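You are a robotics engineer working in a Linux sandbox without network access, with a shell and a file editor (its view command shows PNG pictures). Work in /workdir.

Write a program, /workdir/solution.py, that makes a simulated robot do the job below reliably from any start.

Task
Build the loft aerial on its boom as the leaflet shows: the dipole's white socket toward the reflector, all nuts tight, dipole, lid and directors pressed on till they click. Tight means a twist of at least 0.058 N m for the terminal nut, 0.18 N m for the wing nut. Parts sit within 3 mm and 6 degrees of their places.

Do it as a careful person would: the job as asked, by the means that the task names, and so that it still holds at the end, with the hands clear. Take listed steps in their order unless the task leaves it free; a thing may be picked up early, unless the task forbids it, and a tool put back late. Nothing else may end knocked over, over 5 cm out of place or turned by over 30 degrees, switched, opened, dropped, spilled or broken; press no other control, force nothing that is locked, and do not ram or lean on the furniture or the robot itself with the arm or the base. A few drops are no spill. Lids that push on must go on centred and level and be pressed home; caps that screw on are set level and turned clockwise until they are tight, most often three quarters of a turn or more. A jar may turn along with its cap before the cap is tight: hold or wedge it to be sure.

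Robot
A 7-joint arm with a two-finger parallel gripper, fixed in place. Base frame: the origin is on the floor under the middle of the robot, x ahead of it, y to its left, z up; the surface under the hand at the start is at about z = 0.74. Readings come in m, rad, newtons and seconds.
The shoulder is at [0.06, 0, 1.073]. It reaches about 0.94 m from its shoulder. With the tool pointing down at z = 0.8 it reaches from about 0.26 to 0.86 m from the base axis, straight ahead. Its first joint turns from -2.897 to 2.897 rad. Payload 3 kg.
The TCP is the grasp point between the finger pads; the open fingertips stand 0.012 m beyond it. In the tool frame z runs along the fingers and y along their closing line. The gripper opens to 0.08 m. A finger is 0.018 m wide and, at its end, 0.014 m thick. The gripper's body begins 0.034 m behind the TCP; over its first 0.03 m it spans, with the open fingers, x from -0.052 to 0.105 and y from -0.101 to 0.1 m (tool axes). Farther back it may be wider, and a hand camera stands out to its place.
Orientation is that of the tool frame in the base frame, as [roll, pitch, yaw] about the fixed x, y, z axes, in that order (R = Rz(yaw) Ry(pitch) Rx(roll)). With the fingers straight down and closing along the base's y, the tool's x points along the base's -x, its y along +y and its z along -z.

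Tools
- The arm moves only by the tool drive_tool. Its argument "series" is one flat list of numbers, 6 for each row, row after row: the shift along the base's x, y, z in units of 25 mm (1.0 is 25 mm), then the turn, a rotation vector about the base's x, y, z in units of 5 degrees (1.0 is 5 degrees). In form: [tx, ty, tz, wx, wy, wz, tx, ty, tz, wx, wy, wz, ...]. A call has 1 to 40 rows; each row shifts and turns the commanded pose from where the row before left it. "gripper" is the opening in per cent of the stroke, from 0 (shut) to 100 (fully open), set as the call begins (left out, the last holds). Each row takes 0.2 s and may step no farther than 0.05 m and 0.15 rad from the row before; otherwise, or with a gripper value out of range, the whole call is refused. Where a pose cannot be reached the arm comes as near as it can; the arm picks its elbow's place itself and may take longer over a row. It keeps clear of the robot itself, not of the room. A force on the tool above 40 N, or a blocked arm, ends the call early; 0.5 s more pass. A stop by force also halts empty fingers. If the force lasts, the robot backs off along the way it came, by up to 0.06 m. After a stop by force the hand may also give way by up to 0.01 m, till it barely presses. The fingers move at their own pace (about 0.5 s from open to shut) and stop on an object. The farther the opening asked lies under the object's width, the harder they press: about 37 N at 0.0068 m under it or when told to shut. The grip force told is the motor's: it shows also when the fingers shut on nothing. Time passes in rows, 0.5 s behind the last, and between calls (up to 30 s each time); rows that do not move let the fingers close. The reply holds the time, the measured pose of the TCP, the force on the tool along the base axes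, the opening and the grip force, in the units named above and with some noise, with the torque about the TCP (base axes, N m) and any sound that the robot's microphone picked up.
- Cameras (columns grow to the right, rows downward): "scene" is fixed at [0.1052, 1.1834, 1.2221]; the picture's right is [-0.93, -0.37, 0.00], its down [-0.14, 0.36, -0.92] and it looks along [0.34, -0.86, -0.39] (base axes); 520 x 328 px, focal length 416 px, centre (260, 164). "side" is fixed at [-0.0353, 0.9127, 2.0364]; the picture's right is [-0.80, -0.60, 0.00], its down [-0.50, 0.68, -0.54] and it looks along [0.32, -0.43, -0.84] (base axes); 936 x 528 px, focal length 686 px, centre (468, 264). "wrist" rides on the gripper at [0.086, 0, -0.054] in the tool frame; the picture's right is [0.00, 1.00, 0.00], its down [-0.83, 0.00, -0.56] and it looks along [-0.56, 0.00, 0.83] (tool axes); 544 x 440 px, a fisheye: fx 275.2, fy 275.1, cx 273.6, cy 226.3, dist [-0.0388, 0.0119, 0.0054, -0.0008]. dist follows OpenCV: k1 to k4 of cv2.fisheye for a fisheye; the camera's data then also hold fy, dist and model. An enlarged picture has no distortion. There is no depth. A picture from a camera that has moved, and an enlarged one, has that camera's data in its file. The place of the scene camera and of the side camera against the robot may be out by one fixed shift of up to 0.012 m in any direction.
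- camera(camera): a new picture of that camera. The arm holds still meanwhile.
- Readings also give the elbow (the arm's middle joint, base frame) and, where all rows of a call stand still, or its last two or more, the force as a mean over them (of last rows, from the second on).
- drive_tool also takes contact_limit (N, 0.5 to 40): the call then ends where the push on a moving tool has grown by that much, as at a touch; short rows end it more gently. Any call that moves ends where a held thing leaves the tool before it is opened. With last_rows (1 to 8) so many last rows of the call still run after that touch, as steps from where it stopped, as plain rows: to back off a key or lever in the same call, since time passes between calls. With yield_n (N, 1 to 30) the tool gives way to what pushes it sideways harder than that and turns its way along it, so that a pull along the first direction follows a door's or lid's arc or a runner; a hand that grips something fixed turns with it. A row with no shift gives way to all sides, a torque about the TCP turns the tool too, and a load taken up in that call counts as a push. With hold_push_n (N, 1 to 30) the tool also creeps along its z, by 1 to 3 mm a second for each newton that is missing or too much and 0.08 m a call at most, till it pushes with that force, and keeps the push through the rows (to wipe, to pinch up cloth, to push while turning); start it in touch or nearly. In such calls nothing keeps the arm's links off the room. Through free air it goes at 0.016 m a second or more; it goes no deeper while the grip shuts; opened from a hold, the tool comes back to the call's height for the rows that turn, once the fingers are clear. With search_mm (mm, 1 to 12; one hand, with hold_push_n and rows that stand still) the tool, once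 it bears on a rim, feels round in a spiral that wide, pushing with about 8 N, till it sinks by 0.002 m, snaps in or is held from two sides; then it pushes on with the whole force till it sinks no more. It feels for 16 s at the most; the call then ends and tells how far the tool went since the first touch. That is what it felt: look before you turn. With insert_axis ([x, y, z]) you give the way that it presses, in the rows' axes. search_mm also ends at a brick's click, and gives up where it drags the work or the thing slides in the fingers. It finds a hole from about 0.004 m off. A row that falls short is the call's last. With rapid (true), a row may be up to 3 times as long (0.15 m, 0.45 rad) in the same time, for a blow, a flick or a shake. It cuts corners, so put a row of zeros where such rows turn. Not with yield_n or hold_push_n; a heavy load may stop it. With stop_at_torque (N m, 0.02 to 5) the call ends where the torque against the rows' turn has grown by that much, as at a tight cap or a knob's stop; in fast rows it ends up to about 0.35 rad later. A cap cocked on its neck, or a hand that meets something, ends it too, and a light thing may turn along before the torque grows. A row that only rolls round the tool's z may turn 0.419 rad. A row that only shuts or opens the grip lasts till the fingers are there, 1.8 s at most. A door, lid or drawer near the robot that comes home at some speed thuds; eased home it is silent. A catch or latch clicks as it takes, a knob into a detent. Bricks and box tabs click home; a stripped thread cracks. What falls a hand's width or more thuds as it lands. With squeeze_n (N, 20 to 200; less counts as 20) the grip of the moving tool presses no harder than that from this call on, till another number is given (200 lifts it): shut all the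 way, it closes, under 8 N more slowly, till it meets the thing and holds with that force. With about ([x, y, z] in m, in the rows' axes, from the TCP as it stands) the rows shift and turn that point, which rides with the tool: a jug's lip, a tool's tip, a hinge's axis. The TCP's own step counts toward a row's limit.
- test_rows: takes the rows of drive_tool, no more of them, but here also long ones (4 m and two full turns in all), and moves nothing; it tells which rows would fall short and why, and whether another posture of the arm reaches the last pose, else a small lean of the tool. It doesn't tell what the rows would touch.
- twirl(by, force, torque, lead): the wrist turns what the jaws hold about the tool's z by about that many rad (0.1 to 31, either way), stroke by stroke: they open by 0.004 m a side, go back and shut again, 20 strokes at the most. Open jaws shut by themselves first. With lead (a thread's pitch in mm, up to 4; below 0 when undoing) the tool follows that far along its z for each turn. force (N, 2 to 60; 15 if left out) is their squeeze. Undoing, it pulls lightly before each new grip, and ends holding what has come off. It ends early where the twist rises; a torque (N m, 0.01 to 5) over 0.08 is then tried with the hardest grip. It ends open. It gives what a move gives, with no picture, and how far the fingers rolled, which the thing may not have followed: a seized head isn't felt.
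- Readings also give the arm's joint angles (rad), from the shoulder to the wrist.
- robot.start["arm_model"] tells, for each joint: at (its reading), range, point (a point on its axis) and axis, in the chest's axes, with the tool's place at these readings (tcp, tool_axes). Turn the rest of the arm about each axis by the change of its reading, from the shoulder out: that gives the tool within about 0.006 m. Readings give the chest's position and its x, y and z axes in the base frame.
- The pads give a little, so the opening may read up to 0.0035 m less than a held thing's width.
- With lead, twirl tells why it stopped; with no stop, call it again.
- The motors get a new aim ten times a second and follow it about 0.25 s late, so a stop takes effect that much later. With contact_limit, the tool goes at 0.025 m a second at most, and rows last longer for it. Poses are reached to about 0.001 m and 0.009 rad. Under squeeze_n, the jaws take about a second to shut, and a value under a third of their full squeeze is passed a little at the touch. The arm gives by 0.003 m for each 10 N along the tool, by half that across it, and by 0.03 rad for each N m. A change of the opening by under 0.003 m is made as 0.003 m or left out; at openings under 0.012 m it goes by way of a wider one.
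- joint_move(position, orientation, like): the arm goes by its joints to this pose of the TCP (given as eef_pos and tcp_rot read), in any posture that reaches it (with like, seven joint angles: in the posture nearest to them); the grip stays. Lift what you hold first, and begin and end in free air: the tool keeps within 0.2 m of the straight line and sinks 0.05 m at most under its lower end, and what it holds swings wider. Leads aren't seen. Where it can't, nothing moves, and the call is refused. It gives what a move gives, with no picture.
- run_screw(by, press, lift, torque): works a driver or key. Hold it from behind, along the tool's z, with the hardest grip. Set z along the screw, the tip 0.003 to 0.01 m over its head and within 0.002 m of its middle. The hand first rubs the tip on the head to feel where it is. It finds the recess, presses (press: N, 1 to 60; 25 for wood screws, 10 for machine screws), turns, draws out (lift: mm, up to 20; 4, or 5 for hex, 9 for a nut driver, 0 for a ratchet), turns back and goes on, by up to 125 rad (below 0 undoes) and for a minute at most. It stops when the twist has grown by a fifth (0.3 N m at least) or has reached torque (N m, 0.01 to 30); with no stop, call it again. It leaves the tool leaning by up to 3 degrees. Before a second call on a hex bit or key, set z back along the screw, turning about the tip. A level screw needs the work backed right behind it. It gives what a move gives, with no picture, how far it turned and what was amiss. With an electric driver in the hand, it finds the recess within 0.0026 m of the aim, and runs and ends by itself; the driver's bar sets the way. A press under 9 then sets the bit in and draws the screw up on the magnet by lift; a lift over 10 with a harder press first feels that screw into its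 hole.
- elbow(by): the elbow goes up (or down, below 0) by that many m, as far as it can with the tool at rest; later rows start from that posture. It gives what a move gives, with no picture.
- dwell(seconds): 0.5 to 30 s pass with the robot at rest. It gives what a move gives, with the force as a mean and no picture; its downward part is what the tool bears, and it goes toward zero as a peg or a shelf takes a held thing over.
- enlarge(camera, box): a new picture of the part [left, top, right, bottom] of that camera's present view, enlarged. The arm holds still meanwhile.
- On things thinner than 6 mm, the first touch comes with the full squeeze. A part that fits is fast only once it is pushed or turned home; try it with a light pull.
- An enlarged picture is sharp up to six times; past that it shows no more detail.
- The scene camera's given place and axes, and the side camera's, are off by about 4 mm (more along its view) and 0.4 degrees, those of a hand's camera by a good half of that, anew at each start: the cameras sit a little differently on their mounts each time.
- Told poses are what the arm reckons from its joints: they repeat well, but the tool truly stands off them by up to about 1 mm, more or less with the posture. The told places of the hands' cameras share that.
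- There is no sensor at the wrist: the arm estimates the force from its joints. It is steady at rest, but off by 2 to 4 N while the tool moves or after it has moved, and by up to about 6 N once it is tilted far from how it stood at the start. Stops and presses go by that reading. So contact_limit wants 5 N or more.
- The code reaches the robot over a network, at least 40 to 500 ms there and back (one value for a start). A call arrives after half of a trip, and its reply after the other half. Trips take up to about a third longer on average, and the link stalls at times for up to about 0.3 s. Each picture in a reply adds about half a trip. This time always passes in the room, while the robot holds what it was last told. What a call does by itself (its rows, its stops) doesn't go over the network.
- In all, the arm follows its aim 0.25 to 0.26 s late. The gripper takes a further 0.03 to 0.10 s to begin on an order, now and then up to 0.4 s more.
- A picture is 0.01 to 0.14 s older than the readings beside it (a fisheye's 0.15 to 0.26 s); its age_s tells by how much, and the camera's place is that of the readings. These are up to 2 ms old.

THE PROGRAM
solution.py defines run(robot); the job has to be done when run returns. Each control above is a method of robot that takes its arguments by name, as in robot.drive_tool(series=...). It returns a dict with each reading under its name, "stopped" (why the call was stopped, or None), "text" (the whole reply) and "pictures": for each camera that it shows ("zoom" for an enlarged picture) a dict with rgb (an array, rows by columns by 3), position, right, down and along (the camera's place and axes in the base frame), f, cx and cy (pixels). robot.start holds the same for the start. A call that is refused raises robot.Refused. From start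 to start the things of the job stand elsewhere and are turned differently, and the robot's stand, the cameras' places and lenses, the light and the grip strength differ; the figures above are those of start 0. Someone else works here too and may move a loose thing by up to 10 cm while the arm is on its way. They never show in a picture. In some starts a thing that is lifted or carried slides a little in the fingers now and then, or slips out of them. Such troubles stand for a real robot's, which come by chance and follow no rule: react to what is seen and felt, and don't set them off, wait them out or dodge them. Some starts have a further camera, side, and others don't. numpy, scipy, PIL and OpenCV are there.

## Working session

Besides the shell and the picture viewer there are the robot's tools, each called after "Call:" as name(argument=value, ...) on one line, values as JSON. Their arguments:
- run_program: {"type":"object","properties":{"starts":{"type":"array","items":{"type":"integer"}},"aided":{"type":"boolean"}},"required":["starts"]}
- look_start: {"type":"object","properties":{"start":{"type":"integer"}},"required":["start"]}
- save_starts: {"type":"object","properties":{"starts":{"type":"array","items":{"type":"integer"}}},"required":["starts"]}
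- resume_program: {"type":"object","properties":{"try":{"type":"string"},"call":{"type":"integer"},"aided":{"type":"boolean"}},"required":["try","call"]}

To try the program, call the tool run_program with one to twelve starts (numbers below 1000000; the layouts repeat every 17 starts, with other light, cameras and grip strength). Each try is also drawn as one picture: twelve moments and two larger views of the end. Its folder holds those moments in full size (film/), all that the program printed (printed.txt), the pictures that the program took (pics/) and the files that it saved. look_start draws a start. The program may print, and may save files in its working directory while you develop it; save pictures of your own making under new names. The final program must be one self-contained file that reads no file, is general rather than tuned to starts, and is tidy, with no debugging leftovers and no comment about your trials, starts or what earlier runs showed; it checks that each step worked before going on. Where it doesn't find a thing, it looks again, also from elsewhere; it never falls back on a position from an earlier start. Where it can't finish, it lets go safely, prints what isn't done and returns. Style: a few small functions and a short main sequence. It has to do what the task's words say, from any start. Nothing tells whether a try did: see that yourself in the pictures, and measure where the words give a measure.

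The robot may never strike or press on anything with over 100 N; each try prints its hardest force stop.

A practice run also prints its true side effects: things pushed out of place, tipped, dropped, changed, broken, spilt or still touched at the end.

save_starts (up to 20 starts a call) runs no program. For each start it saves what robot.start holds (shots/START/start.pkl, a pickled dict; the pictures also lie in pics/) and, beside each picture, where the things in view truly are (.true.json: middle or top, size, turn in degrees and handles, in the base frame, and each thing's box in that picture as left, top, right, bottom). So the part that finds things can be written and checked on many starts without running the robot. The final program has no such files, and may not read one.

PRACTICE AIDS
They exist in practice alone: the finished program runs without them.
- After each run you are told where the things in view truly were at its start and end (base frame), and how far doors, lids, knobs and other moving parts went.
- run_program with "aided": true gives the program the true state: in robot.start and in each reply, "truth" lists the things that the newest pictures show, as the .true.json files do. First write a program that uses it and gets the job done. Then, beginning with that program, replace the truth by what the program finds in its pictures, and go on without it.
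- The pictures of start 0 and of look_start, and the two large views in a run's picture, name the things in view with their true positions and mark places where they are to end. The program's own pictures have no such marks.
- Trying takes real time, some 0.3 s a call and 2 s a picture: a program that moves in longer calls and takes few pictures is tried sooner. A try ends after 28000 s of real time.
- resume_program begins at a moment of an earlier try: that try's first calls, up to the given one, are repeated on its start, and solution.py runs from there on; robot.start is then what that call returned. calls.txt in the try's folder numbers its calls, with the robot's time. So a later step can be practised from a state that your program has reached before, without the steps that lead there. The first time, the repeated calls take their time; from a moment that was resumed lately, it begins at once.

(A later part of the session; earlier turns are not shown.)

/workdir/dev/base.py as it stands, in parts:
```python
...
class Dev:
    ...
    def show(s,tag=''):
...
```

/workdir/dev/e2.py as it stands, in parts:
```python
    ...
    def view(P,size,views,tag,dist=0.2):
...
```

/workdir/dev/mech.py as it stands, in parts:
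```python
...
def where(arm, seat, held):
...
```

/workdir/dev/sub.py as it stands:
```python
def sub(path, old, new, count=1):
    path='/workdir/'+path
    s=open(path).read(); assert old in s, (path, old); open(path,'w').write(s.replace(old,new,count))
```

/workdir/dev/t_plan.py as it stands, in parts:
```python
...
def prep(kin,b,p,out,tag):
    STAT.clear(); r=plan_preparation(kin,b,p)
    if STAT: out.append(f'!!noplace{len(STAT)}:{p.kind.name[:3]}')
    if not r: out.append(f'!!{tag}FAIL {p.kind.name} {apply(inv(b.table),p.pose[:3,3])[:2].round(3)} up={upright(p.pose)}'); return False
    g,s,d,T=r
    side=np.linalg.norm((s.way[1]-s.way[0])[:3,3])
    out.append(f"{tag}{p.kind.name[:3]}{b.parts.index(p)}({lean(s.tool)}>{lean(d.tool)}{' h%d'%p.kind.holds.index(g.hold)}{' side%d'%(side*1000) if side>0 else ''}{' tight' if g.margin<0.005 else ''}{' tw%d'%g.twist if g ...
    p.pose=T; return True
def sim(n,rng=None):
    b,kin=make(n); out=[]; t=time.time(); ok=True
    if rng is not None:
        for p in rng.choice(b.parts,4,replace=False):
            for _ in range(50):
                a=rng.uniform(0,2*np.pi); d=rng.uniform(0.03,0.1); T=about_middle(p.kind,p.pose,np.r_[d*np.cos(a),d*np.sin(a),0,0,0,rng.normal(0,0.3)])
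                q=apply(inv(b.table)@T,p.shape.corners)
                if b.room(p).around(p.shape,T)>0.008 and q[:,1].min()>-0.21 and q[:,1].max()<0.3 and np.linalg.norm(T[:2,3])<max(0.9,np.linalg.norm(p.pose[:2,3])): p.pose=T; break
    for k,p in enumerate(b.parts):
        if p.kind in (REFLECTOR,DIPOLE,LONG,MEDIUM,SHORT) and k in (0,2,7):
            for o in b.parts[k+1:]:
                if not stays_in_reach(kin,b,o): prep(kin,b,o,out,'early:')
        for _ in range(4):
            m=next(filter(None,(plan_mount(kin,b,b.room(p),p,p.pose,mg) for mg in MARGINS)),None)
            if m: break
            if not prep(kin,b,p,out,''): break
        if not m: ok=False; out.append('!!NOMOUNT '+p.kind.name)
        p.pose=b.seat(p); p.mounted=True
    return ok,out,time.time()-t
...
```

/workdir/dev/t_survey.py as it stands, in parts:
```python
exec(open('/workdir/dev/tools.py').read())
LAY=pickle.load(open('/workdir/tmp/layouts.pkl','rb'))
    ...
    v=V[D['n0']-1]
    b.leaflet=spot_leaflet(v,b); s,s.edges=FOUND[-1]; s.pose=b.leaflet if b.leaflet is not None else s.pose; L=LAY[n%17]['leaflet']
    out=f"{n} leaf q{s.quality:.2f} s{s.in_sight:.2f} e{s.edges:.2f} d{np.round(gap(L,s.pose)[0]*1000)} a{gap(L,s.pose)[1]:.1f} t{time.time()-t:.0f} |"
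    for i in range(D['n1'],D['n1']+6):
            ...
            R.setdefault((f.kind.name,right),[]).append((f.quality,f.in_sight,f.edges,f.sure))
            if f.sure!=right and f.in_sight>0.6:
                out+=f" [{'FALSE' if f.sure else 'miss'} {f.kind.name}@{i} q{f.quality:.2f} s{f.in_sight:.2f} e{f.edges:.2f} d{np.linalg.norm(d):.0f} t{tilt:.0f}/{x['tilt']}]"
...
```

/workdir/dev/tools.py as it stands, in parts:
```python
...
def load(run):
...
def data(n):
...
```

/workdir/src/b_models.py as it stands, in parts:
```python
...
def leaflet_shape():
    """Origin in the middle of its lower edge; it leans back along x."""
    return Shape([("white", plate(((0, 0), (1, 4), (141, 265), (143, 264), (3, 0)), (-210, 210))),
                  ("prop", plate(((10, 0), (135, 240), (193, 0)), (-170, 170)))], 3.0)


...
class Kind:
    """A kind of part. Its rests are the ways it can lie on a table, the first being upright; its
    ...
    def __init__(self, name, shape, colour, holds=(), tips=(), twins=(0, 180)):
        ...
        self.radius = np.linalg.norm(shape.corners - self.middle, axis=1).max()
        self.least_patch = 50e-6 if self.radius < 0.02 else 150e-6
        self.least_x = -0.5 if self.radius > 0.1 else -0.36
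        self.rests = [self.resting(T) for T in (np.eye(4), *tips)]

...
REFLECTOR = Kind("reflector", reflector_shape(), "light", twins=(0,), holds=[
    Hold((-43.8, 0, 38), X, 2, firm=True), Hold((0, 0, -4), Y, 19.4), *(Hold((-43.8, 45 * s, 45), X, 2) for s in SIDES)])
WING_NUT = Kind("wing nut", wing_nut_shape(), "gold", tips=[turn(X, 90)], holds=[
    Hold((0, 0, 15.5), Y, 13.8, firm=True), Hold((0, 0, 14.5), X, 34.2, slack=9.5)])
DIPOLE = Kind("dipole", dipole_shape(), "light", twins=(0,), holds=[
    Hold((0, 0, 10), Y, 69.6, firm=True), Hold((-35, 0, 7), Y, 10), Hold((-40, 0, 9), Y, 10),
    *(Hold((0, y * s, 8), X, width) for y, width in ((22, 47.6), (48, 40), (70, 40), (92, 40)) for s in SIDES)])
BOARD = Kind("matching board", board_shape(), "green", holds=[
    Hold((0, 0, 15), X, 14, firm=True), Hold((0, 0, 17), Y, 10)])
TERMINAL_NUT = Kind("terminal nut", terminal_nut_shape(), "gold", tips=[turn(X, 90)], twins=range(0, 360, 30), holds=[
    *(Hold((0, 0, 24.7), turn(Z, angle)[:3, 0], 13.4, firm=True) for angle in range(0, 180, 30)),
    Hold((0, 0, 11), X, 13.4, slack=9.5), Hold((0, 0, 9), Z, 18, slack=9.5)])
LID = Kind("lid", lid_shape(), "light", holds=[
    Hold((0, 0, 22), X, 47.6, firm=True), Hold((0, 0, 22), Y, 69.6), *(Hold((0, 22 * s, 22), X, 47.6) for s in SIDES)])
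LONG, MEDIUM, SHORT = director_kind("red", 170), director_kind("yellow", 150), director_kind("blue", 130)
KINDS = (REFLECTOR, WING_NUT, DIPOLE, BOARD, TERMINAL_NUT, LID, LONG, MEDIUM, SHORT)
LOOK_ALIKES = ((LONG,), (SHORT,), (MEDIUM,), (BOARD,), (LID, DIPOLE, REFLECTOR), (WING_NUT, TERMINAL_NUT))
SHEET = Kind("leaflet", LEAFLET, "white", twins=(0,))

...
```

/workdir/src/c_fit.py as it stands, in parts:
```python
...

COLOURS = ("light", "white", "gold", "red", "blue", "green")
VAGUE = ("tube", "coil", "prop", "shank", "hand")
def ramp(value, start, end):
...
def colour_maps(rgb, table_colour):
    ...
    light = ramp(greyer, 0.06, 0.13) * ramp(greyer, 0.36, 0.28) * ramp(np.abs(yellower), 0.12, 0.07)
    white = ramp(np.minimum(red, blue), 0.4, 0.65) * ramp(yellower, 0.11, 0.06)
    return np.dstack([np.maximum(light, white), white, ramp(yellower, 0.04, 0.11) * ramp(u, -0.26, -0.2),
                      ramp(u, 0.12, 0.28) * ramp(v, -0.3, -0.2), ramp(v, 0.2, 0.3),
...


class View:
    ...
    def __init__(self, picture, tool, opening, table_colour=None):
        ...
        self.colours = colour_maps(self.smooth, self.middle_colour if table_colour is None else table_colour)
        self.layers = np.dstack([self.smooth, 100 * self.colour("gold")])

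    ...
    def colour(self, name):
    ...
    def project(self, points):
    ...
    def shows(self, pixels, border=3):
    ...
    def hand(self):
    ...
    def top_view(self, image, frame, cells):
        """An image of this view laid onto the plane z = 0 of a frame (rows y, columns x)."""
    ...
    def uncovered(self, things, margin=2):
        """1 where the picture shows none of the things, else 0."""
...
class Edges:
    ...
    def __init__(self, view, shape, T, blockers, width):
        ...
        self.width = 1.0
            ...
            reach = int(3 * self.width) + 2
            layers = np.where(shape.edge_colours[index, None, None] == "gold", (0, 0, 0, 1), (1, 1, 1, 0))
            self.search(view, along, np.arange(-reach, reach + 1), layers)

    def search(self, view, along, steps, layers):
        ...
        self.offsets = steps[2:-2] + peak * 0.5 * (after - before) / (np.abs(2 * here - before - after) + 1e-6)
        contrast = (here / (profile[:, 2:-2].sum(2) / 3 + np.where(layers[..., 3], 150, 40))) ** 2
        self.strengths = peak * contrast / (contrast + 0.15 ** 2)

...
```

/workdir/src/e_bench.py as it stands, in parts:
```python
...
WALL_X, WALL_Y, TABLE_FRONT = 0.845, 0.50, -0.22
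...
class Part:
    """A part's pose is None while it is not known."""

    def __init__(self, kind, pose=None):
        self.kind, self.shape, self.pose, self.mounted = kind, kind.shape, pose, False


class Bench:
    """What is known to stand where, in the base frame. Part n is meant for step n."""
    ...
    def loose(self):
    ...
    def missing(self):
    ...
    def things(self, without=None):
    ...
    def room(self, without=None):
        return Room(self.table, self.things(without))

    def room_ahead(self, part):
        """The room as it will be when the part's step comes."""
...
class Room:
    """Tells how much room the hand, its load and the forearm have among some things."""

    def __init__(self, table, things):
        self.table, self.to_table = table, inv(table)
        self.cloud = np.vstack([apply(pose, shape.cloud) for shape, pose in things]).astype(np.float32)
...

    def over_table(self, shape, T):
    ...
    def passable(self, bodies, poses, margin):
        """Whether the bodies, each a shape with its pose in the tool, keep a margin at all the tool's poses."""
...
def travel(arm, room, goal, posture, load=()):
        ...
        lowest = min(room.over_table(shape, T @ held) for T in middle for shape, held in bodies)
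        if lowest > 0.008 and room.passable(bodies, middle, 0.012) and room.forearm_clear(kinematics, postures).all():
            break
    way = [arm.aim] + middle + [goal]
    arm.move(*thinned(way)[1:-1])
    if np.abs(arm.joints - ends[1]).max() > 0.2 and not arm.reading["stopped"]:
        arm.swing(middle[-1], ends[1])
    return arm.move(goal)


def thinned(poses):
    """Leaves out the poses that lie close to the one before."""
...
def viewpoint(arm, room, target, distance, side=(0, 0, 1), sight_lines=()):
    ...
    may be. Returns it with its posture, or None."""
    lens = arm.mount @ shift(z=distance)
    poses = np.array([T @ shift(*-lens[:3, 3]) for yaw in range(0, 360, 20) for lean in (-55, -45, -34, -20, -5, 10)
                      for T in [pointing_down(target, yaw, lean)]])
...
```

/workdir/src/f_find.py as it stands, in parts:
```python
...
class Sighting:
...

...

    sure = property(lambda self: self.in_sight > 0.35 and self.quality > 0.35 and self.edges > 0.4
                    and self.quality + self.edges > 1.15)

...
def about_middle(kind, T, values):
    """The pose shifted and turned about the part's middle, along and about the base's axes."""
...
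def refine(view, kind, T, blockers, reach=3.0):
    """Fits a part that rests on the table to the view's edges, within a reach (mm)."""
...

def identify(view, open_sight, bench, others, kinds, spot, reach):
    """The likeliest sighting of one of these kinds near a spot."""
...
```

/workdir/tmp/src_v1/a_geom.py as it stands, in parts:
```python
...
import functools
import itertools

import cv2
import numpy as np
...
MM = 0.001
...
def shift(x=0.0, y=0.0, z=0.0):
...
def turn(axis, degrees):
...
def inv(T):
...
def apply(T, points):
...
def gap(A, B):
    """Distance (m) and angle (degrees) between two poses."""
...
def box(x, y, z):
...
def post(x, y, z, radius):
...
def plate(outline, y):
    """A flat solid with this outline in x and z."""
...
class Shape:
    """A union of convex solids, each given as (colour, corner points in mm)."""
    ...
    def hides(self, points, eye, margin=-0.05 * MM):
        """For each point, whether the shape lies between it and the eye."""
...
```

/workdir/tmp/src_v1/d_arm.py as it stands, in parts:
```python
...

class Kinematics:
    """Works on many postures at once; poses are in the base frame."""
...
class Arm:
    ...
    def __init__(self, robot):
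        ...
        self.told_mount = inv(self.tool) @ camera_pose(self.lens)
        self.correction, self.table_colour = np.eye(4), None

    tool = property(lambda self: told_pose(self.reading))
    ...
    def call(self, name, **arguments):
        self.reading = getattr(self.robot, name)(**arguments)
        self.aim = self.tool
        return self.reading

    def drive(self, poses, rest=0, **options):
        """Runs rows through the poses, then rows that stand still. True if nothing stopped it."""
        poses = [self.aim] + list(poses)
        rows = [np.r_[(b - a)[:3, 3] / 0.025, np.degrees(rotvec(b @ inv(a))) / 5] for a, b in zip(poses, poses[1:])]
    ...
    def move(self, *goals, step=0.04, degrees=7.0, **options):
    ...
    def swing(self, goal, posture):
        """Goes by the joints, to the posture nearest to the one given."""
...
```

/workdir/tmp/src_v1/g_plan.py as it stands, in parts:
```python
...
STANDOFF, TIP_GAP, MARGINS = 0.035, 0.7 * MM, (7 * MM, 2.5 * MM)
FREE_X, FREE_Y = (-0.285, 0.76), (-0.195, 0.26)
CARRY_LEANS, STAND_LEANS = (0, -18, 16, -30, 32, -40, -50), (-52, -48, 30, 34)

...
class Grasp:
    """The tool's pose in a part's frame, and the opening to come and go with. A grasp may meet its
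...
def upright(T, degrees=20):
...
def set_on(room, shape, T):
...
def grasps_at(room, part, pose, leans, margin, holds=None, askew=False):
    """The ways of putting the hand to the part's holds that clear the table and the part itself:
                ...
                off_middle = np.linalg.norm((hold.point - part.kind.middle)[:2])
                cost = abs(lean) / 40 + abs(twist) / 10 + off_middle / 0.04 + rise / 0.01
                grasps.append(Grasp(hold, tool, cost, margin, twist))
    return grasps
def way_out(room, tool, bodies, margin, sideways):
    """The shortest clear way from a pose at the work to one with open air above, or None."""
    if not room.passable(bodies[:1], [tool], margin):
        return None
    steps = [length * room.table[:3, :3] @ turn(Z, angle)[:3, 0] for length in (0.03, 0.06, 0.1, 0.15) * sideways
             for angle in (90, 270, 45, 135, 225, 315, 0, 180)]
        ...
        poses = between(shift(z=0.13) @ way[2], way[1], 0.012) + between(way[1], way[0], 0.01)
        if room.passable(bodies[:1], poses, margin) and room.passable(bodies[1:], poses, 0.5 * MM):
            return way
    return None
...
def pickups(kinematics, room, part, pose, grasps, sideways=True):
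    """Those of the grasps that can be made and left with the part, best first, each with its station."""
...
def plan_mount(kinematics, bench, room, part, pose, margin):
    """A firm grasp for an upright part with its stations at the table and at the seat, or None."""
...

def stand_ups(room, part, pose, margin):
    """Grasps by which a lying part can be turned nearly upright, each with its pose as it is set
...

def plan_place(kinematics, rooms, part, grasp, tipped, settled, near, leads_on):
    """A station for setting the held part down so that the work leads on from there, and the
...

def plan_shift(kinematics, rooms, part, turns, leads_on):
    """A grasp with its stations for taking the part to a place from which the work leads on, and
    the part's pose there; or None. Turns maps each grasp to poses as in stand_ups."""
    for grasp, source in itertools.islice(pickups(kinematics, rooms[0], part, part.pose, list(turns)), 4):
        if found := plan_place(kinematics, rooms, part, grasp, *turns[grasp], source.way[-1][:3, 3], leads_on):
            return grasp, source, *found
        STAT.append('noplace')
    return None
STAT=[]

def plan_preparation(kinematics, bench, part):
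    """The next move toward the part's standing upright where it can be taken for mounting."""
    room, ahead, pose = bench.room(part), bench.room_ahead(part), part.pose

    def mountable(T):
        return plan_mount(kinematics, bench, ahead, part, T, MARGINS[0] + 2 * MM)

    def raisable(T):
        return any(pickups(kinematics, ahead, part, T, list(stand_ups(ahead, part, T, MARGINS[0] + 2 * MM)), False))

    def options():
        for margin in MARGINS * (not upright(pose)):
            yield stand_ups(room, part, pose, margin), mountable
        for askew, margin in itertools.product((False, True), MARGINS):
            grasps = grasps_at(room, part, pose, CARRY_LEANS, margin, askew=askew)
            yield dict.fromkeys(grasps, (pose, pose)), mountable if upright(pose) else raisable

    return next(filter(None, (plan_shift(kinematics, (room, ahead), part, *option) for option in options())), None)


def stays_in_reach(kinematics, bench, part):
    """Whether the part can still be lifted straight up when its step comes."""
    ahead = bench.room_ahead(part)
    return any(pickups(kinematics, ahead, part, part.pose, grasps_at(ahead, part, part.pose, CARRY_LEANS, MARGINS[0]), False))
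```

View /workdir/tmp/m.png

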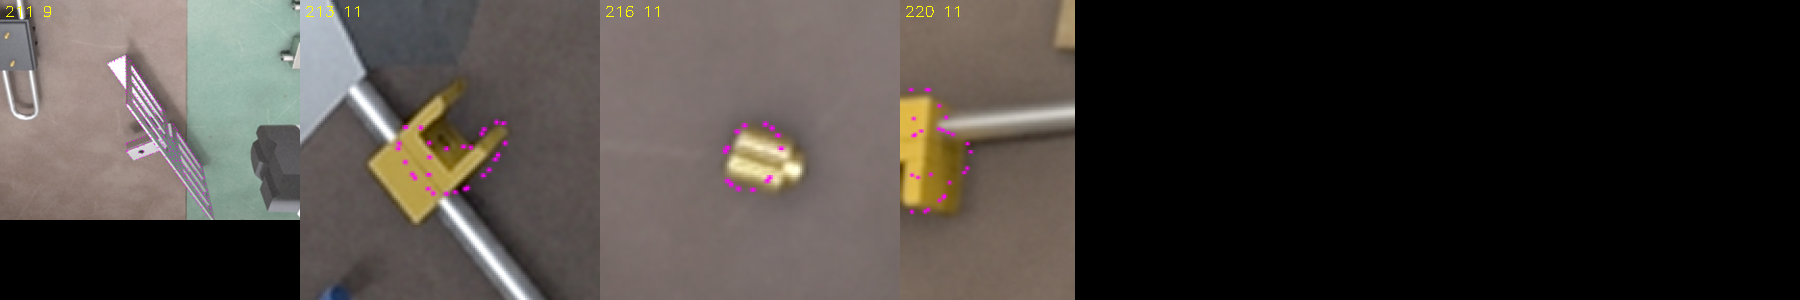

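```bash
cd /workdir && python3 - <<'E'
exec(open('dev/sub.py').read())
sub('src/c_fit.py','''    return np.dstack([np.maximum(light, white), white, ramp(yellower''','''    paper = cv2.morphologyEx(white, cv2.MORPH_CLOSE, np.ones((15, 15)))
    return np.dstack([np.maximum(light, white), paper, ramp(yellower''')
sub('src/c_fit.py','COLOURS = ("light", "white",','COLOURS = ("light", "paper",')
sub('src/b_models.py','Shape([("white", plate(','Shape([("paper", plate(')
sub('src/b_models.py','LEAFLET, "white"','LEAFLET, "paper"')
sub('src/b_models.py','((LONG,), (SHORT,), (MEDIUM,), (BOARD,), (LID, DIPOLE, REFLECTOR), (WING_NUT, TERMINAL_NUT))','((LONG,), (SHORT,), (BOARD,), (MEDIUM, WING_NUT, TERMINAL_NUT), (LID, DIPOLE, REFLECTOR))')
sub('src/b_models.py','''        self.least_patch = 50e-6 if self.radius < 0.02 else 150e-6
        self.least_x = -0.5 if self.radius > 0.1 else -0.36
''','')
s=open('src/f_find.py').read()
head=s[:s.index('def identify(')]
open('src/f_find.py','w').write(head+'''def identify(view, bench, others, kinds, spot, reach):
    """The likeliest sighting of one of these kinds near a spot."""
    open_sight = view.uncovered(others + view.hand())
    sightings = [search(view, open_sight, bench.table, kind, rest, spot, reach + 0.4 * kind.radius)
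                 for kind in kinds for rest in kind.rests]
    most = max(sighting.area for sighting in sightings)
    for sighting in sightings:
        if sighting.area > 0.7 * most and sighting.quality > 0.25:
            kind = sighting.kind
            sighting.pose, sighting.edges = refine(view, kind, sighting.pose, others, max(3.0, 40 * kind.radius))
    return max(sightings, key=lambda sighting: sighting.area * sighting.edges)


def spot_leaflet(view, bench):
    """The leaflet's pose as a wide view shows it, or None."""
    spot, open_sight = apply(bench.table, (0.2, 0.29, 0)), view.uncovered(bench.things() + view.hand())
    for reach in (0.14, 0.06, 0.03, 0.02):
        found = search(view, open_sight, bench.table, SHEET, SHEET.rests[0], spot, reach)
        spot = apply(found.pose, SHEET.middle) * (1, 1, 0) + spot * Z
    pose, share = refine(view, SHEET, found.pose, bench.things(), 10.0)
    log('leaflet', found.quality, found.in_sight, share, check(SHEET, pose))
    return pose if found.quality > 0.5 and found.in_sight > 0.6 and share > 0.5 else None


def on_bench(bench, kind, points):
    """Whether the middle of such a part may be at the points. The large ones may reach over to
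    the next table, which holds other things."""
    x, y, _ = apply(inv(bench.table), points).T
    return (x > (-0.5 if kind.radius > 0.1 else -0.35)) & (x < WALL_X - 0.01) & (y > TABLE_FRONT) & (y < WALL_Y - 0.01)


def patches(view, bench, kind):
    """The middles of the unexplained patches of a kind's colour, the largest first."""
    cell, frame = 0.002, bench.table @ shift(0.2, 0.0, 0.01)
    cells = np.arange(-0.7, 0.7, cell)
    laid = view.top_view(view.colour(kind.colour) * view.uncovered(bench.things() + view.hand()), frame, cells)
    _, _, stats, middles = cv2.connectedComponentsWithStats(np.uint8(cv2.GaussianBlur(laid, (0, 0), 1.0) > 0.5))
    areas = stats[1:, cv2.CC_STAT_AREA] * cell ** 2
    spots = apply(frame, np.c_[middles[1:] * cell + cells[0], np.zeros(len(areas))])
    likely = (areas > 0.0035 * kind.radius) & on_bench(bench, kind, spots)
    return spots[likely][np.argsort(-areas[likely])]


def in_view(view, part, blockers):
    """The share of a part that a view should show."""
    points = apply(part.pose, part.shape.cloud)
    shown = view.shows(view.project(points))
    for shape, T in view.hand() + blockers:
        shown[shown] = ~shape.hides(apply(inv(T), points[shown]), apply(inv(T), view.eye))
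    return shown.mean()


def notice(view, bench):
    """Forgets the loose parts that the view shows to be gone, and finds in it those that are missing."""
    for part in bench.loose():
        others = bench.things(part)
        if in_view(view, part, others) > 0.7:
            pose, share = refine(view, part.kind, part.pose, others)
            if share <= 0.5: log('FORGET', part.kind.name, share, check(part.kind, part.pose))
            part.pose = pose if share > 0.5 else None
    for kinds in LOOK_ALIKES:
        tried = []
        while len(tried) < 10 and (missing := {part.kind: part for part in bench.missing() if part.kind in kinds}):
            spots = [spot for spot in patches(view, bench, kinds[-1]) if all(np.linalg.norm(spot - t) > 0.01 for t in tried)]
            if not spots:
                break
            tried.append(spots[0])
            found = identify(view, bench, bench.things(), kinds, spots[0], 0.008)
            FOUND.append((found, spots[0]))
            if found.sure and found.kind in missing and on_bench(bench, found.kind, apply(found.pose, found.kind.middle)):
                missing[found.kind].pose = found.pose
                log('found', found.kind.name, found.quality, found.in_sight, found.edges, check(found.kind, found.pose))
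FOUND = []
''')
sub('src/f_find.py','''self.in_sight > 0.35 and self.quality > 0.35 and self.edges > 0.4
                    and self.quality + self.edges > 1.15)''','''self.in_sight > 0.5 and self.edges > 0.5 and self.quality + self.edges > 1.15)''')
sub('dev/t_survey.py','''    b.leaflet=spot_leaflet(v,b); s,s.edges=FOUND[-1]; s.pose=b.leaflet if b.leaflet is not None else s.pose;''','''    b.leaflet=spot_leaflet(v,b);''')
sub('dev/t_survey.py','''f"{n} leaf q{s.quality:.2f} s{s.in_sight:.2f} e{s.edges:.2f} d{np.round(gap(L,s.pose)[0]*1000)} a{gap(L,s.pose)[1]:.1f} t{time.time()-t:.0f} |"''','''f"{n} leaf {np.round(LOGGED[-1][1:4],2)} {b.leaflet is not None and np.round(np.array(gap(L,b.leaflet))*(1000,1))} |"; b.leaflet=L if b.leaflet is None else b.leaflet''')
sub('dev/t_survey.py','f.in_sight>0.6','f.in_sight>0.5')
open('dev/tools.py','a').write('''LOGGED=[]
def log(*a): LOGGED.append(a)
def check(*a): return ''
''')
E
export OMP_NUM_THREADS=1 OPENBLAS_NUM_THREADS=1; python3 dev/t_survey.py "range(204,221)" | grep -v np.True | grep -v np.False
```

```text
204 leaf [0.91 0.92 0.77] [11.  0.] | MISSING red director 9
205 leaf [0.98 0.76 0.77] [5. 0.] | 10
206 leaf [0.91 0.88 0.83] [13.  0.] | MISSING blue director 11
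207 leaf [0.96 0.87 0.78] [4. 2.] | OFF terminal nut [-5. -1.  0.] 90 OFF red director [-3. -3.  0.] 90 11
208 leaf [0.96 0.93 0.86] [10.  2.] | 10
209 leaf [0.86 0.83 0.86] [7. 2.] | 11
210 leaf [0.97 0.71 0.84] [3. 0.] | 13
211 leaf [0.95 0.79 0.82] [10.  1.] | 14
212 leaf [0.97 0.88 0.8 ] [8. 1.] | 9
213 leaf [0.86 0.82 0.78] [10.  3.] | 10
214 leaf [0.87 0.9  0.72] [12.  1.] | [FALSE terminal nut@12 q0.70 s1.00 e0.67 d3 t0/90] OFF terminal nut [-2. -1.  2.] 0 11
215 leaf [0.94 0.9  0.76] [9. 2.] | 8
216 leaf [0.52 0.86 0.76] [6. 1.] | [FALSE terminal nut@11 q0.72 s1.00 e0.79 d6 t0/90] OFF matching board [-4.  2.  0.] 0 OFF terminal nut [-5. -2.  2.] 0 12
217 leaf [0.95 0.62 1.  ] [1. 0.] | 10
218 leaf [0.96 0.86 0.92] [7. 1.] | 10
219 leaf [0.97 0.72 1.  ] [1. 0.] | [miss terminal nut@13 q0.70 s1.00 e0.47 d3 t90/90] 12
220 leaf [0.94 0.87 0.79] [11.  3.] | [FALSE wing nut@10 q0.73 s0.55 e1.00 d10 t0/90] MISSING blue director 14
```

```bash
cd /workdir && python3 - <<'E'
exec(open('dev/sub.py').read())
sub('src/c_fit.py','''    white = ramp(np.minimum(red, blue), 0.4, 0.65) * ramp(yellower, 0.11, 0.06)
    paper = cv2.morphologyEx(white, cv2.MORPH_CLOSE, np.ones((15, 15)))''','''    white = ramp(np.minimum(red, blue), 0.4, 0.65) * ramp(yellower, 0.11, 0.06)
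    paper = cv2.morphologyEx(ramp(green - np.median(green), 0.3, 0.6), cv2.MORPH_CLOSE, np.ones((15, 15)))''')
sub('src/c_fit.py','''        self.layers = np.dstack([self.smooth, 100 * self.colour("gold")])''','''        self.layers = np.dstack([self.smooth, 100 * self.colour("gold"), 100 * self.colour("paper")]).astype(np.float32)''')
sub('src/c_fit.py','''            layers = np.where(shape.edge_colours[index, None, None] == "gold", (0, 0, 0, 1), (1, 1, 1, 0))
''','''            gold, paper = (shape.edge_colours[index] == name for name in ("gold", "paper"))
            layers = np.column_stack([~(gold | paper)] * 3 + [gold, paper])[:, None]
''')
sub('src/c_fit.py','np.where(layers[..., 3], 150, 40)','np.where(layers[..., 0], 40, 150)')
E
export OMP_NUM_THREADS=1 OPENBLAS_NUM_THREADS=1; python3 - <<'E'
exec(open('/workdir/dev/tools.py').read())
LAY=pickle.load(open('/workdir/tmp/layouts.pkl','rb'))
for n in range(204,221):
    D=data(n); V=D['views']; b=Bench(D['boom']); v=V[D['n0']-1]; P=spot_leaflet(v,b); L=LAY[n%17]['leaflet']
    print(n,np.round(LOGGED[-1][1:4],2), P is not None and ((inv(L)@P)[:3,3]*1000).round(), P is not None and round(gap(L,P)[1],1),end=' | ')
E
```

```text
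204 [0.95 0.92 0.65] [12.  1.  0.] 0.2 | 205 [0.95 0.76 1.  ] [ 7.  3. -0.] 0.0 | 206 [0.96 0.88 0.88] [12.  1.  0.] 0.5 | 207 [0.96 0.87 0.74] [ 4. -2. -0.] 2.0 | 208 [0.97 0.94 0.94] [ 9. -4. -0.] 1.5 | 209 [0.96 0.83 0.8 ] [ 7. -2. -0.] 1.3 | 210 [0.97 0.71 0.86] [ 6. -0. -0.] 0.4 | 211 [0.92 0.79 0.92] [10.  2. -0.] 1.0 | 212 [0.98 0.88 0.88] [ 9. -3. -0.] 0.5 | 213 [0.91 0.82 0.85] [ 8. -2. -0.] 1.3 | 214 [0.95 0.9  1.  ] [10. -0.  0.] 0.7 | 215 [0.9  0.9  0.79] [ 7. -3.  0.] 1.2 | 216 [0.94 0.86 0.77] [9. 3. 0.] 0.1 | 217 [0.97 0.63 1.  ] [ 1.  0. -0.] 0.3 | 218 [0.98 0.87 1.  ] [ 6. -2.  0.] 0.7 | 219 [0.98 0.72 0.98] [ 5. -1.  0.] 1.0 | 220 [0.96 0.86 0.75] [ 8. -6. -0.] 2.1 | 
```

```bash
cd /workdir && export OMP_NUM_THREADS=1 OPENBLAS_NUM_THREADS=1; python3 - <<'E'
exec(open('/workdir/dev/tools.py').read())
LAY=pickle.load(open('/workdir/tmp/layouts.pkl','rb'))
data_=[]
for n in range(204,221):
    D=data(n); data_.append((D['views'][D['n0']-1],D['boom'],LAY[n%17]['leaflet']))
for top in ((141,265),(144,271),(150,265),(141,273),(148,269)):
    LEAFLET=Shape([("paper", plate(((0, 0), (1, 4), top, (top[0]+2, top[1]-1), (3, 0)), (-210, 210))),("prop", plate(((10, 0), (135, 240), (193, 0)), (-170, 170)))], 3.0)
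    SHEET=Kind("leaflet", LEAFLET, "paper", twins=(0,)); R=[]
    for v,B,L in data_:
        P=spot_leaflet(v,Bench(B)); R.append([LOGGED[-1][3],*((inv(L)@P)[:2,3]*1000),gap(L,P)[1]])
    print(top,np.mean(R,0).round(2),np.std(R,0).round(2))
E
```

```text
(141, 265) [ 0.87  7.76 -0.96  0.89] [0.1  2.63 2.35 0.61]
(144, 271) [0.98 3.15 0.33 0.41] [0.04 1.85 1.45 0.29]
(150, 265) [0.98 3.48 0.12 0.34] [0.03 1.61 1.14 0.31]
(141, 273) [0.98 3.92 0.26 0.41] [0.05 1.76 1.52 0.29]
(148, 269) [0.96 2.48 0.39 0.37] [0.06 2.02 1.35 0.33]
```

```bash
cd /workdir && python3 - <<'E'
exec(open('dev/sub.py').read())
sub('src/b_models.py','(1, 4), (141, 265), (143, 264), (3, 0)','(1, 4), (147, 269), (149, 268), (3, 0)')
sub('src/f_find.py','found.quality > 0.5 and found.in_sight > 0.6 and share > 0.5','found.quality > 0.6 and found.in_sight > 0.6 and share > 0.6')

# ---------------- arm
sub('src/d_arm.py','''class Kinematics:''','''class Trouble(Exception):
    """Something did not go as planned."""


class Kinematics:''')
sub('src/d_arm.py','''        self.correction, self.table_colour = np.eye(4), None
''','''        self.correction, self.table_colour, self.snaps = np.eye(4), None, 0
''')
sub('src/d_arm.py','''        self.reading = getattr(self.robot, name)(**arguments)
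        self.aim = self.tool
''','''        try:
            self.reading = getattr(self.robot, name)(**arguments)
        except self.robot.Refused as refusal:
            raise Trouble(f"the robot refused a move ({refusal})") from refusal
        self.aim = self.tool
        self.snaps += bool(re.search(r"heard:.*(snap|click)", self.reading["text"]))
''')
sub('src/a_geom.py','import itertools\n','import itertools\nimport re\n')

# ---------------- bench
sub('src/e_bench.py','''    """A part's pose is None while it is not known."""

    def __init__(self, kind, pose=None):
        self.kind, self.shape, self.pose, self.mounted = kind, kind.shape, pose, False
''','''    """A part's pose is None while it is not known, and its grasp is None unless it is in the hand."""

    def __init__(self, kind):
        self.kind, self.shape, self.pose, self.grasp, self.mounted = kind, kind.shape, None, None, False
        self.failed_holds = []

    middle = property(lambda self: apply(self.pose, self.kind.middle))
''')
sub('src/e_bench.py','''        return Room(self.table, self.things(without))''','''        return Room(self.table, self.things(without), 0.1 if self.missing() else 0.008)''')
sub('src/e_bench.py','''    def __init__(self, table, things):
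        self.table, self.to_table = table, inv(table)''','''    def __init__(self, table, things, headroom=0.008):
        self.table, self.to_table, self.headroom = table, inv(table), headroom''')
sub('src/e_bench.py','if lowest > 0.008 and','if lowest > room.headroom and')
sub('src/e_bench.py','''    way = [arm.aim] + middle + [goal]
    arm.move(*thinned(way)[1:-1])
    if np.abs(arm.joints - ends[1]).max() > 0.2 and not arm.reading["stopped"]:
        arm.swing(middle[-1], ends[1])
    return arm.move(goal)
''','''    if not arm.move(*thinned([arm.aim] + middle + [goal])[1:-1]):
        raise Trouble("the hand was stopped on its way")
    if np.abs(arm.joints - ends[1]).max() > 0.2:
        log('SWING', arm.joints - ends[1])
        arm.swing(middle[-1], ends[1])
    if arm.reading["stopped"] or not arm.move(goal):
        raise Trouble("the hand was stopped on its way")
''')
sub('src/e_bench.py','''    lens = arm.mount @ shift(z=distance)
    poses = np.array([T @ shift(*-lens[:3, 3]) for yaw in range(0, 360, 20) for lean in (-55, -45, -34, -20, -5, 10)''','''    lens = arm.mount @ turn(X, 10) @ shift(z=distance)
    poses = np.array([T @ shift(*-lens[:3, 3]) for yaw in range(0, 360, 20) for lean in (-55, -45, -34, -24, -10, 10)''')

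# ---------------- planner
sub('src/g_plan.py','CARRY_LEANS, STAND_LEANS = (0, -18, 16, -30, 32, -40, -50), (-52, -48, 30, 34)','CARRY_LEANS, TURN_LEANS = (0, -18, 16, -30, 32, -40, -50), (-52, -48, -25, 0, 30, 34)')
sub('src/g_plan.py','rise / 0.01\n','rise / 0.01 + 3 * part.failed_holds.count(hold)\n')
sub('src/g_plan.py','''    """The shortest clear way from a pose at the work to one with open air above, or None."""
    if not room.passable(bodies[:1], [tool], margin):
        return None
''','''    """The shortest clear way between a pose at the work and one with open air above, or None. The
    bodies are the hand and what it leaves with, which it must not meet as it comes."""
    hand, load = bodies[:1], bodies[1:]
    if not room.passable(hand, [tool], margin):
        return None
    unlifted = [Room(room.table, [(shape, tool @ held)]) for shape, held in load]
''')
sub('src/g_plan.py','''        if room.passable(bodies[:1], poses, margin) and room.passable(bodies[1:], poses, 0.5 * MM):
''','''        if (room.passable(hand, poses, margin) and room.passable(load, poses, 0.5 * MM)
                and all(part.passable(hand, poses, MM) for part in unlifted)):
''')
s=open('src/g_plan.py').read()
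a=s.index('def stand_ups('); b=s.index('def plan_place(')
s=s[:a]+'''def turns_to(room, part, pose, rest, margin):
    """Grasps by which a part can be turned nearly into another of its rests, each with its pose as
    it is set down and as it then settles."""
    found, up = {}, pose[:3, :3] @ rest[2, :3]
    for grasp in grasps_at(room, part, pose, TURN_LEANS, margin):
        axis = (pose @ grasp.tool)[:3, 1]
        angle = np.degrees(np.arctan2(np.cross(up, Z) @ axis, up[2]))
        for tilt in (4, 8, 12) if abs(axis @ up) < 0.3 else ():
            tipped, settled = (set_on(room, part.shape, about_middle(part.kind, pose, np.r_[0, 0, 0, axis * np.radians(by)]))
                               for by in (angle - np.sign(angle) * tilt, angle))
            tool = tipped @ grasp.tool
            fingertips = apply(room.to_table @ tool, box((-0.009, 0.009), (0,), (0.012,)))[:, 2].min()
            rise = max(0.0, TIP_GAP - fingertips)
            tool = inv(tipped) @ shift(z=rise) @ tool
            if rise <= grasp.hold.slack and room.over_table(grasp.hand, tipped @ tool) > TIP_GAP - 1e-5:
                found[Grasp(grasp.hold, tool, grasp.cost + tilt / 8, margin)] = tipped, settled
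                break
    return found


def places(rooms, part, pose, near):
    """Moves of a pose to free places on the table, by a shift and a turn about the upright, each
    with its cost. Roomy places away from tall things and near to a point come first."""
    cell, table, middle = 0.005, rooms[0].table, apply(pose, part.kind.middle)
    local = apply(inv(table), np.vstack([room.cloud for room in rooms]))
    xs, ys = (np.arange(low, high, cell) for low, high in (FREE_X, FREE_Y))

    def distances(points):
        free = np.uint8(np.histogram2d(*points[:, :2].T, bins=(xs, ys))[0] == 0)
        grid = cell * cv2.distanceTransform(free, cv2.DIST_L2, 3).T
        return lambda spots: cv2.remap(grid, np.float32((spots[..., :2] - (xs[0], ys[0])) / cell), None, cv2.INTER_NEAREST)

    from_things, from_tall_things = distances(local), distances(local[(local[:, 2] > 0.045) & (local[:, 2] < 0.15)])
    spots = np.stack(np.meshgrid(xs[::4], ys[::4], [0.0]), -1).reshape(-1, 3)
    points = apply(table, spots)
    spot_costs = (np.maximum(0, 0.12 - from_tall_things(spots[None])[0]) / 0.025 + np.linalg.norm(points - near, axis=1) / 0.25
                  + np.maximum(0, np.abs(np.linalg.norm(points[:, :2], axis=1) - 0.56) - 0.15) / 0.04)
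    footprint = (apply(pose, part.shape.cloud[::len(part.shape.cloud) // 60 + 1]) - middle) @ table[:3, :3]
    found = []
    for yaw in range(-180, 180, 20):
        gaps = from_things(spots[:, None] + apply(turn(Z, yaw), footprint)).min(1)
        costs = spot_costs + np.maximum(0, 0.05 - gaps) / 0.015 + abs(yaw) / 240
        found += [(cost, yaw, *point[:2]) for cost, point in zip(costs[gaps > 0.015], points[gaps > 0.015])]
    for cost, yaw, x, y in sorted(found):
        yield cost, shift(x, y) @ turn(Z, yaw) @ shift(*-middle[:2])


'''+s[b:]
a=s.index('def plan_shift('); b=s.index('def stays_in_reach(')
s=s[:a]+'''def plan_shift(kinematics, rooms, part, turns, leads_on):
    """A grasp with its stations for taking the part to a place from which the work leads on, and
    the part's pose there; or None. Turns maps each grasp to two poses, as turns_to does."""
    for grasp, source in itertools.islice(pickups(kinematics, rooms[0], part, part.pose, list(turns)), 4):
        if found := plan_place(kinematics, rooms, part, grasp, *turns[grasp], source.way[-1][:3, 3], leads_on):
            return grasp, source, *found
    return None


def plan_preparation(kinematics, bench, part, away_from=None):
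    """The next move toward the part's standing upright where it can be taken for mounting."""
    room, ahead, pose, rests = bench.room(part), bench.room_ahead(part), part.pose, part.kind.rests
    rooms = [room, ahead] + ([Room(room.table, [(ELBOW_ROOM, shift(*away_from.middle))])] if away_from else [])

    def mountable(T):
        return plan_mount(kinematics, bench, ahead, part, T, MARGINS[0] + 2 * MM)

    def raisable(T):
        return any(pickups(kinematics, ahead, part, T, list(turns_to(ahead, part, T, rests[0], MARGINS[0] + 2 * MM)), False))

    def options():
        for margin in MARGINS * (not upright(pose)):
            yield turns_to(room, part, pose, rests[0], margin), mountable
        for rest, margin in itertools.product(rests[1:] * bool(pose[2, 2] < -0.5), MARGINS):
            yield turns_to(room, part, pose, rest, margin), raisable
        for askew, margin in itertools.product((False, True), MARGINS):
            grasps = grasps_at(room, part, pose, CARRY_LEANS, margin, askew=askew)
            yield dict.fromkeys(grasps, (pose, pose)), mountable if upright(pose) else lambda T: T[2, 2] < -0.5 or raisable(T)

    return next(filter(None, (plan_shift(kinematics, rooms, part, *option) for option in options())), None)


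def plan_progress(kinematics, bench, part):
    """The part with the plan of its preparation or, if it is hemmed in, a neighbour with a plan for moving it away."""
    for other in sorted(bench.loose(), key=lambda other: (other is not part, np.linalg.norm(other.middle - part.middle))):
        if np.linalg.norm(other.middle - part.middle) < other.kind.radius + part.kind.radius + 0.1:
            if plan := plan_preparation(kinematics, bench, other, None if other is part else part):
                return other, plan
    return None


'''+s[b:]
s=s.replace('''CARRY_LEANS, TURN_LEANS''','''ELBOW_ROOM = Shape([("air", post(0, 0, (0, 1), 130))], 2.0)
CARRY_LEANS, TURN_LEANS''',1)
open('src/g_plan.py','w').write(s)
s=open('dev/t_plan.py').read()
s=s.replace("""    STAT.clear(); r=plan_preparation(kin,b,p)
    if STAT: out.append(f'!!noplace{len(STAT)}:{p.kind.name[:3]}')
""","""    r=plan_progress(kin,b,p)
    if r and r[0] is not p: tag='!!other:'+tag
    if r: p,r=r
""").replace("for _ in range(4):\n            m=","for _ in range(7):\n            m=")
open('dev/t_plan.py','w').write(s)
E
export OMP_NUM_THREADS=1 OPENBLAS_NUM_THREADS=1; (python3 dev/t_plan.py "range(0,85,2)" > tmp/o1 2>&1 & python3 dev/t_plan.py "range(1,85,2)" > tmp/o2 2>&1; wait); sort -n tmp/o1 tmp/o2 | awk 'NF>4' | cut -c1-300; sort -n tmp/o1 tmp/o2 | head -17 | cut -d' ' -f3,4 | tr '\n' ','
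```

```text
Still running in the background as job /tmp/bash_jobs.1000/36417444977f (pid 4391).
```

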